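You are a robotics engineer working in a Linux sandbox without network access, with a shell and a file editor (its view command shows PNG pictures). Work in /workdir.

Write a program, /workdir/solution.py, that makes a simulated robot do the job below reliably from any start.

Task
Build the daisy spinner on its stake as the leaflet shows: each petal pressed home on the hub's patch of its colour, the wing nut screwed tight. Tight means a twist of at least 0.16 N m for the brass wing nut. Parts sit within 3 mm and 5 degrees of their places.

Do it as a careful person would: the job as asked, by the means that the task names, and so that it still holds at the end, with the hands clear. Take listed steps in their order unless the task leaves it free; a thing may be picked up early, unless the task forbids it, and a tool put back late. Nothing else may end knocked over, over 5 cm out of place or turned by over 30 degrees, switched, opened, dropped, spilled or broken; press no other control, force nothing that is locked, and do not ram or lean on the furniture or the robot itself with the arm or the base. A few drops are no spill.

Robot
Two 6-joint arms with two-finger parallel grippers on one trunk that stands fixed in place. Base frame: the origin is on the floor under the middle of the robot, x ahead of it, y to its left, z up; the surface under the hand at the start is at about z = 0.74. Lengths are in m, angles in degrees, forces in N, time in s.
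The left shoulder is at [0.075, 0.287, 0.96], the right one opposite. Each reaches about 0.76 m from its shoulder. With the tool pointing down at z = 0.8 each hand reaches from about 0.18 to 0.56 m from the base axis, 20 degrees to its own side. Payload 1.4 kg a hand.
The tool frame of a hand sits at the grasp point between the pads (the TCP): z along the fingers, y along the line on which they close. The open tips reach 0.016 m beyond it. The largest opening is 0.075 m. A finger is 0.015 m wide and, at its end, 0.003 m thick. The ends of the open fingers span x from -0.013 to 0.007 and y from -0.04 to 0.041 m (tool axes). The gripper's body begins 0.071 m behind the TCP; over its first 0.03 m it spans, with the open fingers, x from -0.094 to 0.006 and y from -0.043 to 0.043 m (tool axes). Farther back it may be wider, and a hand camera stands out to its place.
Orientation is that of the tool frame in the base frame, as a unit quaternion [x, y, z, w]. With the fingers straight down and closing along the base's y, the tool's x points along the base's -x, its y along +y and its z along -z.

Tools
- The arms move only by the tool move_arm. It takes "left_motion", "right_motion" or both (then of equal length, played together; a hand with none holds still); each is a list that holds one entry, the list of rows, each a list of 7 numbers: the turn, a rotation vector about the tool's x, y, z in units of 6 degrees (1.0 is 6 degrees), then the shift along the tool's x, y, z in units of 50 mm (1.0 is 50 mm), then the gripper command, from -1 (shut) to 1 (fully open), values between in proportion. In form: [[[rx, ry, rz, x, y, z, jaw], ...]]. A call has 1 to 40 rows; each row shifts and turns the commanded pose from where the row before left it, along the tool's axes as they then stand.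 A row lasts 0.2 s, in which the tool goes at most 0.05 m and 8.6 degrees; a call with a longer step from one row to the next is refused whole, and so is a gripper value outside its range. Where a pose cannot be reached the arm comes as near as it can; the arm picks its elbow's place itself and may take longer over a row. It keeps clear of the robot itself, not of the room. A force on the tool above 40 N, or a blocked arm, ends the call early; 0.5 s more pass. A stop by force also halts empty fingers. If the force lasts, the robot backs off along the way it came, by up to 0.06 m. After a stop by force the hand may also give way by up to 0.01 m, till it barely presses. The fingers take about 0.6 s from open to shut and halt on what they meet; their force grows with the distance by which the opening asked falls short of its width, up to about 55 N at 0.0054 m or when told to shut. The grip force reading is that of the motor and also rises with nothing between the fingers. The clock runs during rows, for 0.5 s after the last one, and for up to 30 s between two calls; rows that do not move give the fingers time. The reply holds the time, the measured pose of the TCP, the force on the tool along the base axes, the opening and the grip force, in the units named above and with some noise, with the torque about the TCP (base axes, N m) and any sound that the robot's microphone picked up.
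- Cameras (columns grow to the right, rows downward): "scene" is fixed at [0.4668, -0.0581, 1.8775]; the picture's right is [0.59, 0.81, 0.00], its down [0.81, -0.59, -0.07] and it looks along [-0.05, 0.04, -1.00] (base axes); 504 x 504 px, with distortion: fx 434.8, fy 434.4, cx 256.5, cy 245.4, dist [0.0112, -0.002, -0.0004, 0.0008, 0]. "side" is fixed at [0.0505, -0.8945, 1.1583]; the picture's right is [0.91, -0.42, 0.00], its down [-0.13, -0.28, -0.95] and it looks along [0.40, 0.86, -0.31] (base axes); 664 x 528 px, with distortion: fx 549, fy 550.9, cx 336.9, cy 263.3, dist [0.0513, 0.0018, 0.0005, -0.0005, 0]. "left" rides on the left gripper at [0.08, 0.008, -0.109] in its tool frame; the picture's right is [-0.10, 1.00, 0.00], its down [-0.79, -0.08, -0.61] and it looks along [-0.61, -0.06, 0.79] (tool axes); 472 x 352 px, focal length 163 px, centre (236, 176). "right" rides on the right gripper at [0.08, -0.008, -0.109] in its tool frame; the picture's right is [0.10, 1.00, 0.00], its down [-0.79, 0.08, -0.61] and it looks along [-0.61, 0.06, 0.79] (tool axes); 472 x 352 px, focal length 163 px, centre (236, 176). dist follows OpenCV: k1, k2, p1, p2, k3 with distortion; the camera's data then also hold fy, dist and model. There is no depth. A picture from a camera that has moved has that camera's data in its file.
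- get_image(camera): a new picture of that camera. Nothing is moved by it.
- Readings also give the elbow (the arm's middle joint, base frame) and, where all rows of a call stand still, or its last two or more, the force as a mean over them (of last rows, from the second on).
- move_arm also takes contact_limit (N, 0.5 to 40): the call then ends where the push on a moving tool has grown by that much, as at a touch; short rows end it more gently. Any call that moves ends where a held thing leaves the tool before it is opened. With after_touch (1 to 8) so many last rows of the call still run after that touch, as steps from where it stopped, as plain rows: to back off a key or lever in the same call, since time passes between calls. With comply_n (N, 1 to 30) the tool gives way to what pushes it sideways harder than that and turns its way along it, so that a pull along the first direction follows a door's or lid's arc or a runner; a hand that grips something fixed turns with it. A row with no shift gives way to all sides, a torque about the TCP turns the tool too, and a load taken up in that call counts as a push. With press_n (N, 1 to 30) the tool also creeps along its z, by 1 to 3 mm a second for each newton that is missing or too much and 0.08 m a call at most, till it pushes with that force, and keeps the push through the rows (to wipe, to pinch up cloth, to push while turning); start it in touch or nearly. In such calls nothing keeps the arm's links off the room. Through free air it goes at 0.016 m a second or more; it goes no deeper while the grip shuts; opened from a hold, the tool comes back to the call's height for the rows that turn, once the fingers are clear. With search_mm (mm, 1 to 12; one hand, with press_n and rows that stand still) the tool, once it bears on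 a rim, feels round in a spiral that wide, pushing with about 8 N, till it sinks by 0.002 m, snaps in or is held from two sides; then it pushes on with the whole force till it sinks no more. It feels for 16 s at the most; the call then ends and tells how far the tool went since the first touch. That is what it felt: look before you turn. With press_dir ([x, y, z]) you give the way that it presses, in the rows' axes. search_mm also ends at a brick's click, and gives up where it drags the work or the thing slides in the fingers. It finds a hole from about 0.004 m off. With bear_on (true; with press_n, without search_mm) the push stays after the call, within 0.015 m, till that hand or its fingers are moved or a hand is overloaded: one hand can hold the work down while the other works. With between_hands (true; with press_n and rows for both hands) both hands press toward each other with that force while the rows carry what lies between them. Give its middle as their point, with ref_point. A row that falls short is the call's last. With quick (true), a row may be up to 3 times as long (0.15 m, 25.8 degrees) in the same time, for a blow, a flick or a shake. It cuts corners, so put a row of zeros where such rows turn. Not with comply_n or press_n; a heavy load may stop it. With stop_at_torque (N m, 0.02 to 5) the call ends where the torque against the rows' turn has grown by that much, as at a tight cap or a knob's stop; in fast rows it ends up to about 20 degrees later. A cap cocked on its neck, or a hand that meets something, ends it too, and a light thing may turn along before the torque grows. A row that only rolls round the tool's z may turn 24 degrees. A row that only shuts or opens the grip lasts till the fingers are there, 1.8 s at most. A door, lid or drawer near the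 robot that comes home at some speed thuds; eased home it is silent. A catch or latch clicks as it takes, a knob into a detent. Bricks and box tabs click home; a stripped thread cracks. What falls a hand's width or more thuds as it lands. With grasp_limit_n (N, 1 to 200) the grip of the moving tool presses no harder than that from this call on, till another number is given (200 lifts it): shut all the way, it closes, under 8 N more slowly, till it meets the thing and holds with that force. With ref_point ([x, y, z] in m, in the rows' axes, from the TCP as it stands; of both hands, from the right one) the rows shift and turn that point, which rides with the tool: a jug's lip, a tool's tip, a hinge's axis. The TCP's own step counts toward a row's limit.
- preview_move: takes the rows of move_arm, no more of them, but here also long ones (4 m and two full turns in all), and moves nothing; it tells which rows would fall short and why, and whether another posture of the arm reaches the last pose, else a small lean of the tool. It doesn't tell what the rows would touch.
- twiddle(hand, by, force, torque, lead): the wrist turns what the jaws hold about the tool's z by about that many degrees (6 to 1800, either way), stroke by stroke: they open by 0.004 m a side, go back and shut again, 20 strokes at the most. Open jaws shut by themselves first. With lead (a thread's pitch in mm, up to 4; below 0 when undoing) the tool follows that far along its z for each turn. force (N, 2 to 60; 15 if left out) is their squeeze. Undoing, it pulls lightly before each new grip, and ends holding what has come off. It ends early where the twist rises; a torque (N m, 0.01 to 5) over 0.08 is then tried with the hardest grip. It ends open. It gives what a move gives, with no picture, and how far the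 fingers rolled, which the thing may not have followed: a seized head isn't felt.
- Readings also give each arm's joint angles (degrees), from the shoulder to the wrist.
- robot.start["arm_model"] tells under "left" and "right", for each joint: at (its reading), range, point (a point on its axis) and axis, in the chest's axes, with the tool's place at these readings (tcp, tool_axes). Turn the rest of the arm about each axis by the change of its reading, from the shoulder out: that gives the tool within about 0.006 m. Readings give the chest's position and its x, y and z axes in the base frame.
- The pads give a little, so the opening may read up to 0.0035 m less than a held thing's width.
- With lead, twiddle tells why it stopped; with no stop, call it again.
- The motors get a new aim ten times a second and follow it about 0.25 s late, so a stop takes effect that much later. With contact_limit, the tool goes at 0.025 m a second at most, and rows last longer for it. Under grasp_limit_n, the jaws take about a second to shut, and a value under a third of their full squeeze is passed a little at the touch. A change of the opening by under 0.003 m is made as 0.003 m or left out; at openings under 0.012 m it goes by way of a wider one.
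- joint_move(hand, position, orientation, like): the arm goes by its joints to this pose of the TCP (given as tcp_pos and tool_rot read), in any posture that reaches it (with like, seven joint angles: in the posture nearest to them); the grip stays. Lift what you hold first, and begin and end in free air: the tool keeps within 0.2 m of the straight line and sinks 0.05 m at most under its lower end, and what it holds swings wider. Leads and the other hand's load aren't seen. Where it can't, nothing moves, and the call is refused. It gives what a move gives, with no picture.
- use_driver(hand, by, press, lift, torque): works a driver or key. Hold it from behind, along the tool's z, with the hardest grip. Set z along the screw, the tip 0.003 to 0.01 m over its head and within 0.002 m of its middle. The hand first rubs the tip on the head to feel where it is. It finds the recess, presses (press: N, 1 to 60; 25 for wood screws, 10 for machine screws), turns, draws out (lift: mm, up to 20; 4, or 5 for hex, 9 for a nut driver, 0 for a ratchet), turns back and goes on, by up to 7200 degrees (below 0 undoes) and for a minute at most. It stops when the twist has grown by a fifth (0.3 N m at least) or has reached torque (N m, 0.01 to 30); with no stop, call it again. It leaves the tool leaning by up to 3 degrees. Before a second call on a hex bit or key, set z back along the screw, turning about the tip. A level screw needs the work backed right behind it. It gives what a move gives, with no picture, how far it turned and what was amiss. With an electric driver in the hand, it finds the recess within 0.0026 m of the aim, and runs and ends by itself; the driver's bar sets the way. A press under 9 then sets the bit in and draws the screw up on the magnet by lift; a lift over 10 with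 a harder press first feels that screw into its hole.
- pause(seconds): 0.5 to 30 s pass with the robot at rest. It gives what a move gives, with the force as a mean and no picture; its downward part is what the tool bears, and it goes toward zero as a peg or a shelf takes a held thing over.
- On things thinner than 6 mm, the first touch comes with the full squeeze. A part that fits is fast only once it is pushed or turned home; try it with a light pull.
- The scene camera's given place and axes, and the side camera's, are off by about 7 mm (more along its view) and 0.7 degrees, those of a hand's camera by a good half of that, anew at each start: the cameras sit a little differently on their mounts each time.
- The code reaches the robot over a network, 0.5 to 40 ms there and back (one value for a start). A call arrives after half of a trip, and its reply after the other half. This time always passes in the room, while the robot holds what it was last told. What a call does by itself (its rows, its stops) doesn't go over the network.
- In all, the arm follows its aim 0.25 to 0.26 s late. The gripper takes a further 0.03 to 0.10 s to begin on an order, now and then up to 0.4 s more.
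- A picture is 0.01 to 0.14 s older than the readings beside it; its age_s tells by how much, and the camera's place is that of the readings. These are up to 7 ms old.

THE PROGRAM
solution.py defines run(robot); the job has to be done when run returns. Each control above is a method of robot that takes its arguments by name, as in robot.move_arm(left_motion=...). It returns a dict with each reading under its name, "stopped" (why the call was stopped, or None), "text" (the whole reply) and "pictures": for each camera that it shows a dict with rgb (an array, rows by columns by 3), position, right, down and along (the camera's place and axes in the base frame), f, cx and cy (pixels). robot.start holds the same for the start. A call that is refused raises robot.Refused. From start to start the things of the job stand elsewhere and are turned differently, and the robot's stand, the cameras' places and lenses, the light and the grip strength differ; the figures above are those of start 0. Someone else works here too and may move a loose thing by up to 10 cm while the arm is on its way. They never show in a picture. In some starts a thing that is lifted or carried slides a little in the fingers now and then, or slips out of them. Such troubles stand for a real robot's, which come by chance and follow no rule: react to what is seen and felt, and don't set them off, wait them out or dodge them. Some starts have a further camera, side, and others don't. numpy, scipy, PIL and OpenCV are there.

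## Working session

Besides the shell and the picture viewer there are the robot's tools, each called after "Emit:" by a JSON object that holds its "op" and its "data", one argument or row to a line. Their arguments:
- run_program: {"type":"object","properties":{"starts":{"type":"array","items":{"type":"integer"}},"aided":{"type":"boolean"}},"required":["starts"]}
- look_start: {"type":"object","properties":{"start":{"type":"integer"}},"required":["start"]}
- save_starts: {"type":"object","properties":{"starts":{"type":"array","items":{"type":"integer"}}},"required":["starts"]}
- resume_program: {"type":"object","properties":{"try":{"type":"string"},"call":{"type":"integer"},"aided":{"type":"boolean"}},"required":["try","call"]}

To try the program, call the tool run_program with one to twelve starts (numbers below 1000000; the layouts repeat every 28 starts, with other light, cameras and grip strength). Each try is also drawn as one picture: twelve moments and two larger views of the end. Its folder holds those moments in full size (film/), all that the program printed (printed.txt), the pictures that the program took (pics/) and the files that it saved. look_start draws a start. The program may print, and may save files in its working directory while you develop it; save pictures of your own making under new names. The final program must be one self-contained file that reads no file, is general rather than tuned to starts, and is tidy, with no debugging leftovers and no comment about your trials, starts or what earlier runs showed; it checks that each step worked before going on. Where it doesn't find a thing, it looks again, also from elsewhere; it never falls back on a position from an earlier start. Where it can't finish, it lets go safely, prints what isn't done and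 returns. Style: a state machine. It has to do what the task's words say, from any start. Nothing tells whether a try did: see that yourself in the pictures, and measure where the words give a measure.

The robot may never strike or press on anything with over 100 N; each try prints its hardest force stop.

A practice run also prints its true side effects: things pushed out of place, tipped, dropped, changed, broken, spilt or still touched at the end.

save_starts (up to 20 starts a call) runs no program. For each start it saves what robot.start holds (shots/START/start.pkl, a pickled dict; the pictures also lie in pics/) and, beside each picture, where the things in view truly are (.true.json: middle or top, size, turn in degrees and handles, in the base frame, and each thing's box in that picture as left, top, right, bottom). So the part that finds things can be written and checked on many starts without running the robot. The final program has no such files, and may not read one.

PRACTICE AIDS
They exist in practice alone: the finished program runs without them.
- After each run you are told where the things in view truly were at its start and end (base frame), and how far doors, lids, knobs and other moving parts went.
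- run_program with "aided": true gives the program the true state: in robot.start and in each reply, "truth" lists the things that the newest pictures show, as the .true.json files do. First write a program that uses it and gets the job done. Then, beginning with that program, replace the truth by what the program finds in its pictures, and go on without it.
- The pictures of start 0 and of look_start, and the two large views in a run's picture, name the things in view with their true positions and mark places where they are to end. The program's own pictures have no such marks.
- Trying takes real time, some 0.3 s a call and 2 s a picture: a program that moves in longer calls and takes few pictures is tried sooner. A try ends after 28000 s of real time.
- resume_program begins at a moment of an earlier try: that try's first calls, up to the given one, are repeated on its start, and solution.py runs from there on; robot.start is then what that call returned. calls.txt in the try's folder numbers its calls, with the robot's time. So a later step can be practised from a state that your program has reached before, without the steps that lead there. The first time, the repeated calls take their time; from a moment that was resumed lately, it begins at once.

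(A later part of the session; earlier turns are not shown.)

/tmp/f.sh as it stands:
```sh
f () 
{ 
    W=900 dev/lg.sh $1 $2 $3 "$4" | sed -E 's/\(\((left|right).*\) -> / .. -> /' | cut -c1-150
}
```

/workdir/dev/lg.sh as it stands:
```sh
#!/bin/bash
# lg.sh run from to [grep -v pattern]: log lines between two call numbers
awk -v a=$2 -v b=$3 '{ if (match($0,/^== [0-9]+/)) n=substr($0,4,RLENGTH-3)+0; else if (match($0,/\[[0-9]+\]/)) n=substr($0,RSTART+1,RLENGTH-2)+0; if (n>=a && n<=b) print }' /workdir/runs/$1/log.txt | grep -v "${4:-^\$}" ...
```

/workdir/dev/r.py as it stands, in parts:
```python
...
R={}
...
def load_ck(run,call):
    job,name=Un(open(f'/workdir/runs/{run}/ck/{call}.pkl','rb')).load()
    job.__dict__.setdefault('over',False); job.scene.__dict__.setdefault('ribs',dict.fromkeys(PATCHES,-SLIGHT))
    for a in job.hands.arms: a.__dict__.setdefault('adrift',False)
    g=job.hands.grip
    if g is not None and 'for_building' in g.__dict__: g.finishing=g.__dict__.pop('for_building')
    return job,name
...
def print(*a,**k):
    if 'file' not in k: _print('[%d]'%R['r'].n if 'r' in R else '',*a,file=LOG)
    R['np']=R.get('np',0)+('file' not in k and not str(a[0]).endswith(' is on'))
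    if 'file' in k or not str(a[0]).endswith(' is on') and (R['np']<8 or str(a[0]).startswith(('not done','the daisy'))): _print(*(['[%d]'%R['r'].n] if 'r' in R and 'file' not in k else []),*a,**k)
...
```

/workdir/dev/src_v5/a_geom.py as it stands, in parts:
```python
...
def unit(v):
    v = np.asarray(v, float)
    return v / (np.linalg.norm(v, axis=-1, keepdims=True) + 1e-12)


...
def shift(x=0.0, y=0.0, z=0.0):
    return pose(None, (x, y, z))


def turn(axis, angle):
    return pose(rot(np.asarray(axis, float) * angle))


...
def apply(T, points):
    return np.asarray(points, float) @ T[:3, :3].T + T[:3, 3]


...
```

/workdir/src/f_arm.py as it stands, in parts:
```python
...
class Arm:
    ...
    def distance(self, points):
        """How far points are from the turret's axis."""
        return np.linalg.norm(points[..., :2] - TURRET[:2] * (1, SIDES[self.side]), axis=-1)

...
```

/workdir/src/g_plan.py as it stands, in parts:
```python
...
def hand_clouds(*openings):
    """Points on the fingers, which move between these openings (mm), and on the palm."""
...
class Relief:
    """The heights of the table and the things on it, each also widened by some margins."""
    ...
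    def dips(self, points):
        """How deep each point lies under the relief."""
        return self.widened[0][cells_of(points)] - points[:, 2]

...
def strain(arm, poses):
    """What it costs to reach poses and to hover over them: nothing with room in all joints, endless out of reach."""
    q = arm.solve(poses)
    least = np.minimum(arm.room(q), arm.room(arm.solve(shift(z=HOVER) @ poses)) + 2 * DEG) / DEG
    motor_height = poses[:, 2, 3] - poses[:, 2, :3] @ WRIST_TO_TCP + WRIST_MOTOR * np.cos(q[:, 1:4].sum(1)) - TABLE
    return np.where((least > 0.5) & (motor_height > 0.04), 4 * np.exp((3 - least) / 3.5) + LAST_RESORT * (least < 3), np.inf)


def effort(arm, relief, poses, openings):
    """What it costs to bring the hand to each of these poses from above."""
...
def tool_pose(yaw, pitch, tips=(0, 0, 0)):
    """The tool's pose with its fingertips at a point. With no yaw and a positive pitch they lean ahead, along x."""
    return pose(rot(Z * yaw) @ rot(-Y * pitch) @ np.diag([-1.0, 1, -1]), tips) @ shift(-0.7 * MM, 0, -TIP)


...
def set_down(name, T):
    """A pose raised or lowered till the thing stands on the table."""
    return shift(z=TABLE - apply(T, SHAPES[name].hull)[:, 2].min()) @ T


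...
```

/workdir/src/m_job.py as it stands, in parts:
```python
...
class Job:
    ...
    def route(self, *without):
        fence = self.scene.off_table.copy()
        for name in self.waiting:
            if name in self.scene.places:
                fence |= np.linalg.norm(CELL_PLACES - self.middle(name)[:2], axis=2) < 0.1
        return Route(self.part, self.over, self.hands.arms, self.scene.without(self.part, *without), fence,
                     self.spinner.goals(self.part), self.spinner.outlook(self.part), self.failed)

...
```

Emit:
{"op": "run_program", "data": {
  "starts": [4,32,60,14,70,43],
  "aided": true
}}

```text
start 4: the program ran to its end; ended at 539 s after 269 calls; force stops 0; side effects: none; picture: runs/052_start4/film.png
truly, at the start (base frame, m): spinner hub middle [0.521, 0.204, 0.752], turned 99.0 degrees; daisy centre middle [0.621, 0.105, 0.748], turned 5.0 degrees; red petal middle [0.416, -0.342, 0.758], turned 171.0 degrees; orange petal middle [0.729, -0.022, 0.748], turned 137.0 degrees; yellow petal middle [0.291, -0.197, 0.748], turned 121.0 degrees; green petal middle [0.369, -0.001, 0.748], turned -84.0 degrees; blue petal middle [0.552, -0.192, 0.748], turned -8.0 degrees; purple petal middle [0.665, 0.119, 0.748], turned 3.0 degrees; brass wing nut middle [0.414, 0.167, 0.748], turned -14.0 degrees; spinner stake middle [0.465, 0.03, 0.787], turned -135.0 degrees; right petal rack middle [0.403, -0.269, 0.754], turned -129.0 degrees
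truly, at the end (base frame, m): spinner hub middle [0.521, 0.204, 0.752], turned 99.0 degrees; daisy centre middle [0.3, 0.008, 0.748], turned -87.0 degrees; red petal middle [0.416, -0.342, 0.758], turned 171.0 degrees; orange petal middle [0.753, -0.015, 0.748], turned 151.0 degrees; yellow petal middle [0.291, -0.197, 0.748], turned 121.0 degrees; green petal middle [0.369, -0.001, 0.748], turned -84.0 degrees; blue petal middle [0.32, -0.075, 0.748], turned -88.0 degrees; purple petal middle [0.665, 0.119, 0.748], turned 4.0 degrees; brass wing nut middle [0.414, 0.167, 0.748], turned -14.0 degrees; clay pot middle [0.382, -0.707, 0.777], turned -135.0 degrees; right petal rack middle [0.403, -0.269, 0.754], turned -129.0 degrees
[58] take: the blue is not where it was
[139] slide: the fingers missed the orange
[150] decide: there is no way to get hold of the orange
[159] decide: there is no way to get hold of the orange
[168] decide: there is no way to get hold of the orange
[177] decide: there is no way to get hold of the orange
[186] decide: there is no way to get hold of the orange
[269] not done: not built in are hub, yellow, orange, red, purple, blue, green, centre, nut
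cpu 79 mem 188

start 32: the program ran to its end; ended at 678 s after 332 calls; force stops 0; side effects: none; picture: runs/052_start32/film.png
truly, at the start (base frame, m): spinner hub middle [0.521, 0.204, 0.752], turned 99.0 degrees; daisy centre middle [0.621, 0.105, 0.748], turned 5.0 degrees; red petal middle [0.416, -0.342, 0.758], turned 171.0 degrees; orange petal middle [0.729, -0.022, 0.748], turned 137.0 degrees; yellow petal middle [0.291, -0.197, 0.748], turned 121.0 degrees; green petal middle [0.369, -0.001, 0.748], turned -84.0 degrees; blue petal middle [0.552, -0.192, 0.748], turned -8.0 degrees; purple petal middle [0.665, 0.119, 0.748], turned 3.0 degrees; brass wing nut middle [0.414, 0.167, 0.748], turned -14.0 degrees; right petal rack middle [0.403, -0.269, 0.754], turned -129.0 degrees; spinner stake middle [0.465, 0.03, 0.787], turned -135.0 degrees; daisy spinner leaflet middle [0.699, -0.323, 0.873], turned -133.0 degrees
truly, at the end (base frame, m): spinner hub middle [0.521, 0.204, 0.752], turned 99.0 degrees; daisy centre middle [0.299, 0.027, 0.748], turned -87.0 degrees; red petal middle [0.416, -0.342, 0.758], turned 171.0 degrees; orange petal middle [0.75, 0.003, 0.748], turned 107.0 degrees; yellow petal middle [0.291, -0.197, 0.748], turned 121.0 degrees; green petal middle [0.369, -0.001, 0.748], turned -84.0 degrees; blue petal middle [0.323, -0.068, 0.748], turned -86.0 degrees; purple petal middle [0.665, 0.119, 0.748], turned 3.0 degrees; brass wing nut middle [0.471, 0.158, 0.748], turned -17.0 degrees; clay pot middle [0.382, -0.707, 0.777], turned -135.0 degrees; right petal rack middle [0.403, -0.269, 0.754], turned -129.0 degrees
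[153] slide: the right arm cannot reach along that line
[199] decide: there is no way to get hold of the orange
[213] take: the nut is not where it was
[222] decide: there is no way to get hold of the orange
[231] decide: there is no way to get hold of the orange
[240] decide: there is no way to get hold of the orange
[249] decide: there is no way to get hold of the orange
[332] not done: not built in are hub, yellow, orange, red, purple, blue, green, centre, nut
cpu 90 mem 334

start 60: the program ran to its end; ended at 719 s after 336 calls; force stops 0; side effects: none; picture: runs/052_start60/film.png
truly, at the start (base frame, m): spinner hub middle [0.521, 0.204, 0.752], turned 99.0 degrees; daisy centre middle [0.621, 0.105, 0.748], turned 5.0 degrees; red petal middle [0.416, -0.342, 0.758], turned 171.0 degrees; orange petal middle [0.729, -0.022, 0.748], turned 137.0 degrees; yellow petal middle [0.291, -0.197, 0.748], turned 121.0 degrees; green petal middle [0.369, -0.001, 0.748], turned -84.0 degrees; blue petal middle [0.552, -0.192, 0.748], turned -8.0 degrees; purple petal middle [0.665, 0.119, 0.748], turned 3.0 degrees; brass wing nut middle [0.414, 0.167, 0.748], turned -14.0 degrees; right petal rack middle [0.403, -0.269, 0.754], turned -129.0 degrees; spinner stake middle [0.465, 0.03, 0.787], turned -135.0 degrees
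truly, at the end (base frame, m): spinner hub middle [0.521, 0.204, 0.752], turned 99.0 degrees; daisy centre middle [0.296, 0.01, 0.748], turned -91.0 degrees; red petal middle [0.416, -0.342, 0.758], turned 171.0 degrees; orange petal middle [0.745, -0.022, 0.748], turned 178.0 degrees; yellow petal middle [0.291, -0.197, 0.748], turned 121.0 degrees; green petal middle [0.369, -0.001, 0.748], turned -84.0 degrees; blue petal middle [0.322, -0.079, 0.748], turned -87.0 degrees; purple petal middle [0.665, 0.119, 0.748], turned 3.0 degrees; brass wing nut middle [0.346, -0.432, 0.752], turned -89.0 degrees; clay pot middle [0.382, -0.707, 0.777], turned -135.0 degrees; right petal rack middle [0.403, -0.269, 0.754], turned -129.0 degrees
[126] slide: the left arm cannot reach along that line
[159] decide: there is no way to get hold of the orange
[168] decide: there is no way to get hold of the orange
[200] decide: there is no way to get hold of the orange
[210] decide: there is no way to get hold of the orange
[220] decide: there is no way to get hold of the orange
[230] decide: there is no way to get hold of the orange
[336] not done: not built in are hub, yellow, orange, red, purple, blue, green, centre, nut
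cpu 106 mem 337

start 14: the program ran to its end; ended at 257 s after 155 calls; force stops 0; side effects: none; picture: runs/052_start14/film.png
truly, at the start (base frame, m): spinner hub middle [0.351, 0.3, 0.752], turned 54.0 degrees; daisy centre middle [0.365, -0.057, 0.748], turned -101.0 degrees; red petal middle [0.323, -0.069, 0.748], turned 116.0 degrees; orange petal middle [0.684, 0.106, 0.748], turned 165.0 degrees; yellow petal middle [0.399, -0.237, 0.76], turned -106.0 degrees; green petal middle [0.554, 0.404, 0.75], turned 108.0 degrees; blue petal middle [0.544, -0.267, 0.75], turned 77.0 degrees; purple petal middle [0.546, 0.143, 0.748], turned 67.0 degrees; brass wing nut middle [0.538, -0.077, 0.748], turned 49.0 degrees; right petal rack middle [0.413, -0.195, 0.754], turned -92.0 degrees; spinner stake middle [0.458, 0.05, 0.787], turned -90.0 degrees; left petal rack middle [0.543, 0.305, 0.754], turned 101.0 degrees
truly, at the end (base frame, m): spinner hub middle [0.351, 0.3, 0.752], turned 54.0 degrees; daisy centre middle [0.365, -0.057, 0.748], turned -101.0 degrees; red petal middle [0.323, -0.069, 0.748], turned 116.0 degrees; orange petal middle [0.435, 0.394, 0.749], turned -149.0 degrees; yellow petal middle [0.399, -0.237, 0.76], turned -106.0 degrees; green petal middle [0.554, 0.404, 0.75], turned 108.0 degrees; blue petal middle [0.544, -0.267, 0.75], turned 77.0 degrees; purple petal middle [0.39, 0.127, 0.748], turned 120.0 degrees; brass wing nut middle [0.362, 0.403, 0.748], turned -179.0 degrees
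[155] not done: not built in are hub, yellow, orange, red, purple, blue, green, centre, nut
cpu 38 mem 338

start 70: the program ran to its end; ended at 286 s after 165 calls; force stops 0; side effects: none; picture: runs/052_start70/film.png
truly, at the start (base frame, m): spinner hub middle [0.351, 0.3, 0.752], turned 54.0 degrees; daisy centre middle [0.365, -0.057, 0.748], turned -101.0 degrees; red petal middle [0.323, -0.069, 0.748], turned 116.0 degrees; orange petal middle [0.684, 0.106, 0.748], turned 165.0 degrees; yellow petal middle [0.399, -0.237, 0.76], turned -106.0 degrees; green petal middle [0.554, 0.404, 0.75], turned 108.0 degrees; blue petal middle [0.544, -0.267, 0.75], turned 77.0 degrees; purple petal middle [0.546, 0.143, 0.748], turned 67.0 degrees; brass wing nut middle [0.538, -0.077, 0.748], turned 49.0 degrees; right petal rack middle [0.413, -0.195, 0.754], turned -92.0 degrees; spinner stake middle [0.458, 0.05, 0.787], turned -90.0 degrees; left petal rack middle [0.543, 0.305, 0.754], turned 101.0 degrees
truly, at the end (base frame, m): spinner hub middle [0.351, 0.3, 0.752], turned 54.0 degrees; daisy centre middle [0.365, -0.057, 0.748], turned -101.0 degrees; red petal middle [0.323, -0.069, 0.748], turned 116.0 degrees; orange petal middle [0.443, 0.391, 0.748], turned 120.0 degrees; yellow petal middle [0.399, -0.237, 0.76], turned -106.0 degrees; green petal middle [0.554, 0.404, 0.75], turned 108.0 degrees; blue petal middle [0.544, -0.267, 0.75], turned 77.0 degrees; purple petal middle [0.387, 0.124, 0.748], turned 120.0 degrees; brass wing nut middle [0.338, 0.134, 0.748], turned -175.0 degrees
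[95] take: the fingers did not get down beside the nut
[165] not done: not built in are hub, yellow, orange, red, purple, blue, green, centre, nut
cpu 45 mem 339

start 43: the program ran to its end; ended at 267 s after 172 calls; force stops 0; side effects: none; picture: runs/052_start43/film.png
truly, at the start (base frame, m): spinner hub middle [0.379, 0.274, 0.752], turned -48.0 degrees; daisy centre middle [0.337, -0.106, 0.748], turned 163.0 degrees; red petal middle [0.623, -0.096, 0.748], turned 36.0 degrees; orange petal middle [0.693, 0.039, 0.748], turned 1.0 degrees; yellow petal middle [0.385, -0.289, 0.748], turned 80.0 degrees; green petal middle [0.586, 0.295, 0.749], turned 163.0 degrees; blue petal middle [0.371, -0.173, 0.748], turned 100.0 degrees; purple petal middle [0.405, 0.089, 0.748], turned -126.0 degrees; brass wing nut middle [0.478, -0.081, 0.748], turned 28.0 degrees; right petal rack middle [0.55, -0.23, 0.754], turned -90.0 degrees; spinner stake middle [0.458, 0.0, 0.787], turned -90.0 degrees; left petal rack middle [0.592, 0.21, 0.754], turned 66.0 degrees
truly, at the end (base frame, m): spinner hub middle [0.379, 0.274, 0.752], turned -48.0 degrees; daisy centre middle [0.337, -0.106, 0.748], turned 163.0 degrees; red petal middle [0.42, -0.108, 0.748], turned 123.0 degrees; orange petal middle [0.525, -0.378, 0.748], turned -22.0 degrees; yellow petal middle [0.385, -0.289, 0.748], turned 80.0 degrees; green petal middle [0.586, 0.295, 0.749], turned 163.0 degrees; blue petal middle [0.371, -0.173, 0.748], turned 100.0 degrees; purple petal middle [0.399, 0.142, 0.748], turned -117.0 degrees; brass wing nut middle [0.439, 0.194, 0.752], turned 150.0 degrees
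[172] not done: not built in are hub, yellow, orange, red, purple, blue, green, centre, nut
cpu 41 mem 332
```

```bash
cd /workdir; . /tmp/f.sh; for r in 052_start4 052_start32 052_start60; do echo "-- $r"; f $r 100 200 | grep "best_slide\|down miss\|\] [a-z]*:\|grip\|! " | cut -c1-140 | head -14; done; grep -n "slide orange" runs/052_start4/log.txt
```

```text
-- 052_start4
 [100] grip 0 30 -> None w54.7
 [107] down miss [2.8 -5.2 5.6] F[-2. 1. 4.]
 [108] grip 0.062 -> None w61.9
 [115] best_slide [-164.3 0. -13. 778.6 -6. 741.6] -> (57.9,right,.,[13. 0. 0. 18.7 -175.6 0. ],None) 
 [115] best_slide [-164.3 0. -13. 778.6 -6. 741.6] -> (57.9,right,.,[13. 0. 0. 18.7 -175.6 0. ],None) 
 [123] down miss [1.4 -0.6 6.1] F[-1. -0. 0.]
 [131] best_slide [-145.7 0. -13. 779.4 7.7 741.6] -> (81.77,right,.,[0. 0. 0. -63.6 -63.6 0. ],G(p-53 [89. -1. 12.] o58)) 
 [131] best_slide [-145.7 0. -13. 779.4 7.7 741.6] -> (81.77,right,.,[0. 0. 0. -63.6 -63.6 0. ],G(p-53 [89. -1. 12.] o58)) 
 [137] down miss [1.4 0.6 5.5] F[-2. -1. 1.]
 [138] grip 0 7 -> None w0.0
 [139] grip 0.058 -> None w58.1
[139] slide: the fingers missed the orange
 [150] best_slide [-150.3 0. -13. 800.8 11.8 741.6] -> (inf,left,.,[0. 0. 0. 0. 0. 0.],None) 
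 [150] best_slide [-150.3 0. -13. 800.8 11.8 741.6] -> (inf,left,.,[0. 0. 0. 0. 0. 0.],None) 
-- 052_start32
 [103] best_slide [-164.1 0. -13. 798.3 7.2 741.6] -> (61.21,right,.,[19.5 0. 0. 48.3 -266.5 0. ],None) 
 [103] best_slide [-164.1 0. -13. 798.3 7.2 741.6] -> (61.21,right,.,[19.5 0. 0. 48.3 -266.5 0. ],None) 
 [111] down miss [1.6 -0.7 2.2] F[-2. -1. 1.]
 [119] best_slide [-130.1 0. -13. 789.5 26.4 741.6] -> (68.68,right,.,[-13. 0. 0. 14.3 178.6 0. ],None) 
 [119] best_slide [-130.1 0. -13. 789.5 26.4 741.6] -> (68.68,right,.,[-13. 0. 0. 14.3 178.6 0. ],None) 
 [125] down miss [2. 0.1 4.8] F[-1. -1. 1.]
 [133] best_slide [-133.4 0. -13. 794.1 26.2 741.6] -> (76.64,right,.,[-13. 0. 0. 14.5 179.6 0. ],None) 
 [133] best_slide [-133.4 0. -13. 794.1 26.2 741.6] -> (76.64,right,.,[-13. 0. 0. 14.5 179.6 0. ],None) 
 [139] down miss [2.7 1.5 6. ] F[-1. -1. 1.]
 [147] best_slide [-141.5 0. -13. 800.2 24.9 741.6] -> (144.4,right,.,[-39.1 0. 0. 163.2 509.9 0. ],None) 
 [147] best_slide [-141.5 0. -13. 800.2 24.9 741.6] -> (144.4,right,.,[-39.1 0. 0. 163.2 509.9 0. ],None) 
 [153] down miss [2.8 -0.6 4.3] F[-0. 1. 2.]
[153] slide: the right arm cannot reach along that line
 [182] best_slide [-141.5 0. -13. 798.4 22.7 741.6] -> (148.1,right,.,[-39.1 0. 0. 164.2 508.2 0. ],None) 
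-- 052_start60
 [103] best_slide [-163.8 0. -13. 770.8 -27.9 741.6] -> (57.89,right,.,[-26. 0. 0. 90.5 335.6 0. ],None) 
 [103] best_slide [-163.8 0. -13. 770.8 -27.9 741.6] -> (57.89,right,.,[-26. 0. 0. 90.5 335.6 0. ],None) 
 [111] down miss [2.9 -0.2 8.6] F[-2. -1. 1.]
 [119] best_slide [171. 0. -13. 775.8 -36.4 741.6] -> (89.01,left,.,[0. 0. 0. -28.3 28.3 0. ],G(p-53 [89. -1. 12.] o58)) 
 [119] best_slide [171. 0. -13. 775.8 -36.4 741.6] -> (89.01,left,.,[0. 0. 0. -28.3 28.3 0. ],G(p-53 [89. -1. 12.] o58)) 
[126] slide: the left arm cannot reach along that line
 [142] down miss [1.3 -0.3 5.2] F[-0. -1. 5.]
 [144] grip 0 20 -> None w44.8
 [151] down miss [1.7 -4.2 6.6] F[-1. 0. -0.]
 [152] grip 0.0537 -> None w53.6
 [159] best_slide [170.9 0. -13. 777.4 -37.1 741.6] -> (inf,left,.,[0. 0. 0. 0. 0. 0.],None) 
 [159] best_slide [170.9 0. -13. 777.4 -37.1 741.6] -> (inf,left,.,[0. 0. 0. 0. 0. 0.],None) 
[159] decide: there is no way to get hold of the orange
 [168] best_slide [171.4 0. -13. 776. -38.1 741.6] -> (inf,left,.,[0. 0. 0. 0. 0. 0.],None) 
89:== 115 t186 cpu28 slide orange aside left
103:== 131 t218 cpu34 slide orange aside right
```

```bash
cd /workdir; cat > /tmp/a.py <<'P'
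exec(open('/workdir/dev/r.py').read())
class FR: Refused=KeyError
R['r']=FR
def pinches(name):
    level=inv(set_down(name,PETAL_RESTS[False]))@shift(z=TABLE); out=[]; f=hand_clouds(20)[0]
    for yaw in range(135,271,15):
        for pitch in (56,62):
            for spin in (-100,-90,-80,80,90,100):
                T=tool_pose(yaw*DEG,pitch*DEG)@turn(Z,spin*DEG)
                pts=apply(T,f); low=pts[pts[:,2].argmin()]; T=shift(0,0,0.0005-low[2])@T
                tip=apply(T,(0.0007,-np.sign(T[2,1])*0.01,TIP))
                aim=np.array([0.085,0.012+0.0*yaw,0]); d=rot(Z*yaw*DEG)[:,0]
                best=None
                for back in np.arange(0.05,-0.005,-0.001):
                    P=level@shift(*(aim-back*d-tip)[:2])@T
                    if SHAPES[name].distance(apply(P,f)).min()<0.0005: break
                    best=P
                if best is not None: out.append(((yaw,pitch,spin),best))
    return out
G=pinches('orange')
own=Relief({'orange':set_down('orange',PETAL_RESTS[False])})
for k,P in G:
    if k[1]==62 and k[2]==90:
        Q=set_down('orange',PETAL_RESTS[False])@P; tip=apply(Q,(0.0007,-np.sign(Q[2,1])*0.01,TIP)); d=unit(Q[:3,2]*(1,1,0))
        depth=next(s for s in np.arange(0,0.04,0.001) if own.dips((tip-s*d)[None]*(1,1,0)+(0,0,TABLE))[0]<=1e-4); print(k,((tip-(0,0,TABLE))*1000).round(),'depth',depth)
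for a in ('052_start4:115','052_start32:103','052_start60:103','051_start14:109'):
    run,call=a.split(':'); job,name=load_ck(run,int(call)); job.failed=[]; r=job.route(); T=job.scene.places['orange']
    for arm in job.hands.arms:
        P=np.array([T@p for _,p in G]); B=np.array([shift(*-0.022*unit(p[:3,2]*(1,1,0)))@p for p in P])
        e=np.maximum(effort(arm,r.relief,P,(0.02,)),effort(arm,r.relief,B,(0.02,)))
        print(a,arm.side,np.isfinite(strain(arm,P)).sum(),[(G[k][0],round(e[k],1)) for k in np.argsort(e)[:8] if np.isfinite(e[k])])
P
python3 /tmp/a.py
```

```text
(135, 62, 90) [105.  -8.   3.] depth 0.002
(150, 62, 90) [105.   1.   3.] depth 0.006
(165, 62, 90) [104.   7.   3.] depth 0.006
(180, 62, 90) [97. 12.  3.] depth 0.01
(195, 62, 90) [90. 13.  3.] depth 0.013000000000000001
(210, 62, 90) [86. 13.  3.] depth 0.015
(225, 62, 90) [82.  9.  3.] depth 0.019
(240, 62, 90) [83.  9.  3.] depth 0.018000000000000002
(255, 62, 90) [84.  8.  3.] depth 0.017
(270, 62, 90) [85.  8.  3.] depth 0.017
052_start4:115 left 26 [((135, 62, -80), np.float64(1.0))]
052_start4:115 right 45 [((195, 56, 100), np.float64(4.0))]
052_start32:103 left 26 [((135, 62, -80), np.float64(1.0))]
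052_start32:103 right 45 [((195, 56, 100), np.float64(4.1))]
052_start60:103 left 26 [((135, 62, -80), np.float64(4.0)), ((135, 62, -90), np.float64(4.0))]
052_start60:103 right 45 [((195, 56, 100), np.float64(4.1))]
051_start14:109 left 21 []
051_start14:109 right 45 [((180, 56, 90), np.float64(2.1)), ((180, 56, 100), np.float64(4.5)), ((180, 56, 80), np.float64(6.1)), ((210, 62, -80), np.float64(38.2))]
```

```bash
cd /workdir; ls; wc -l src/*.py; cat dev/build.sh; cat dev/dev.sh; cat solution.py; df -h /workdir | tail -1
```

```text
dev
pics
runs
shots
solution.py
src
start0
view
   100 src/a_geom.py
    68 src/b_kin.py
   129 src/c_shape.py
   129 src/d_things.py
   256 src/e_vision.py
   226 src/f_arm.py
   556 src/g_plan.py
   251 src/h_scene.py
   136 src/i_body.py
   121 src/j_spinner.py
   174 src/k_hands.py
   292 src/l_build.py
   333 src/m_job.py
  2771 total
#!/bin/bash
# concatenates src into solution.py
cd /workdir; python3 - <<'P'
import glob
open('solution.py','w').write('\n\n\n'.join(open(f).read().strip('\n') for f in sorted(glob.glob('src/*.py')))+'\n')
P
python3 -c "exec(open('/workdir/solution.py').read())" && wc -l solution.py
#!/bin/bash
echo "exec(open('/workdir/dev/r.py').read())" > /workdir/solution.py; [ -n "$1" ] && echo "$1" >> /workdir/solution.py; cd /workdir; python3 -c "exec(open('solution.py').read())"
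exec(open('/workdir/dev/r.py').read())
STOP=lambda job,state: state.__name__=='study' and job.part=='hub' and not job.aside
/dev/vda        252G  4.9G   77G   6% /
```

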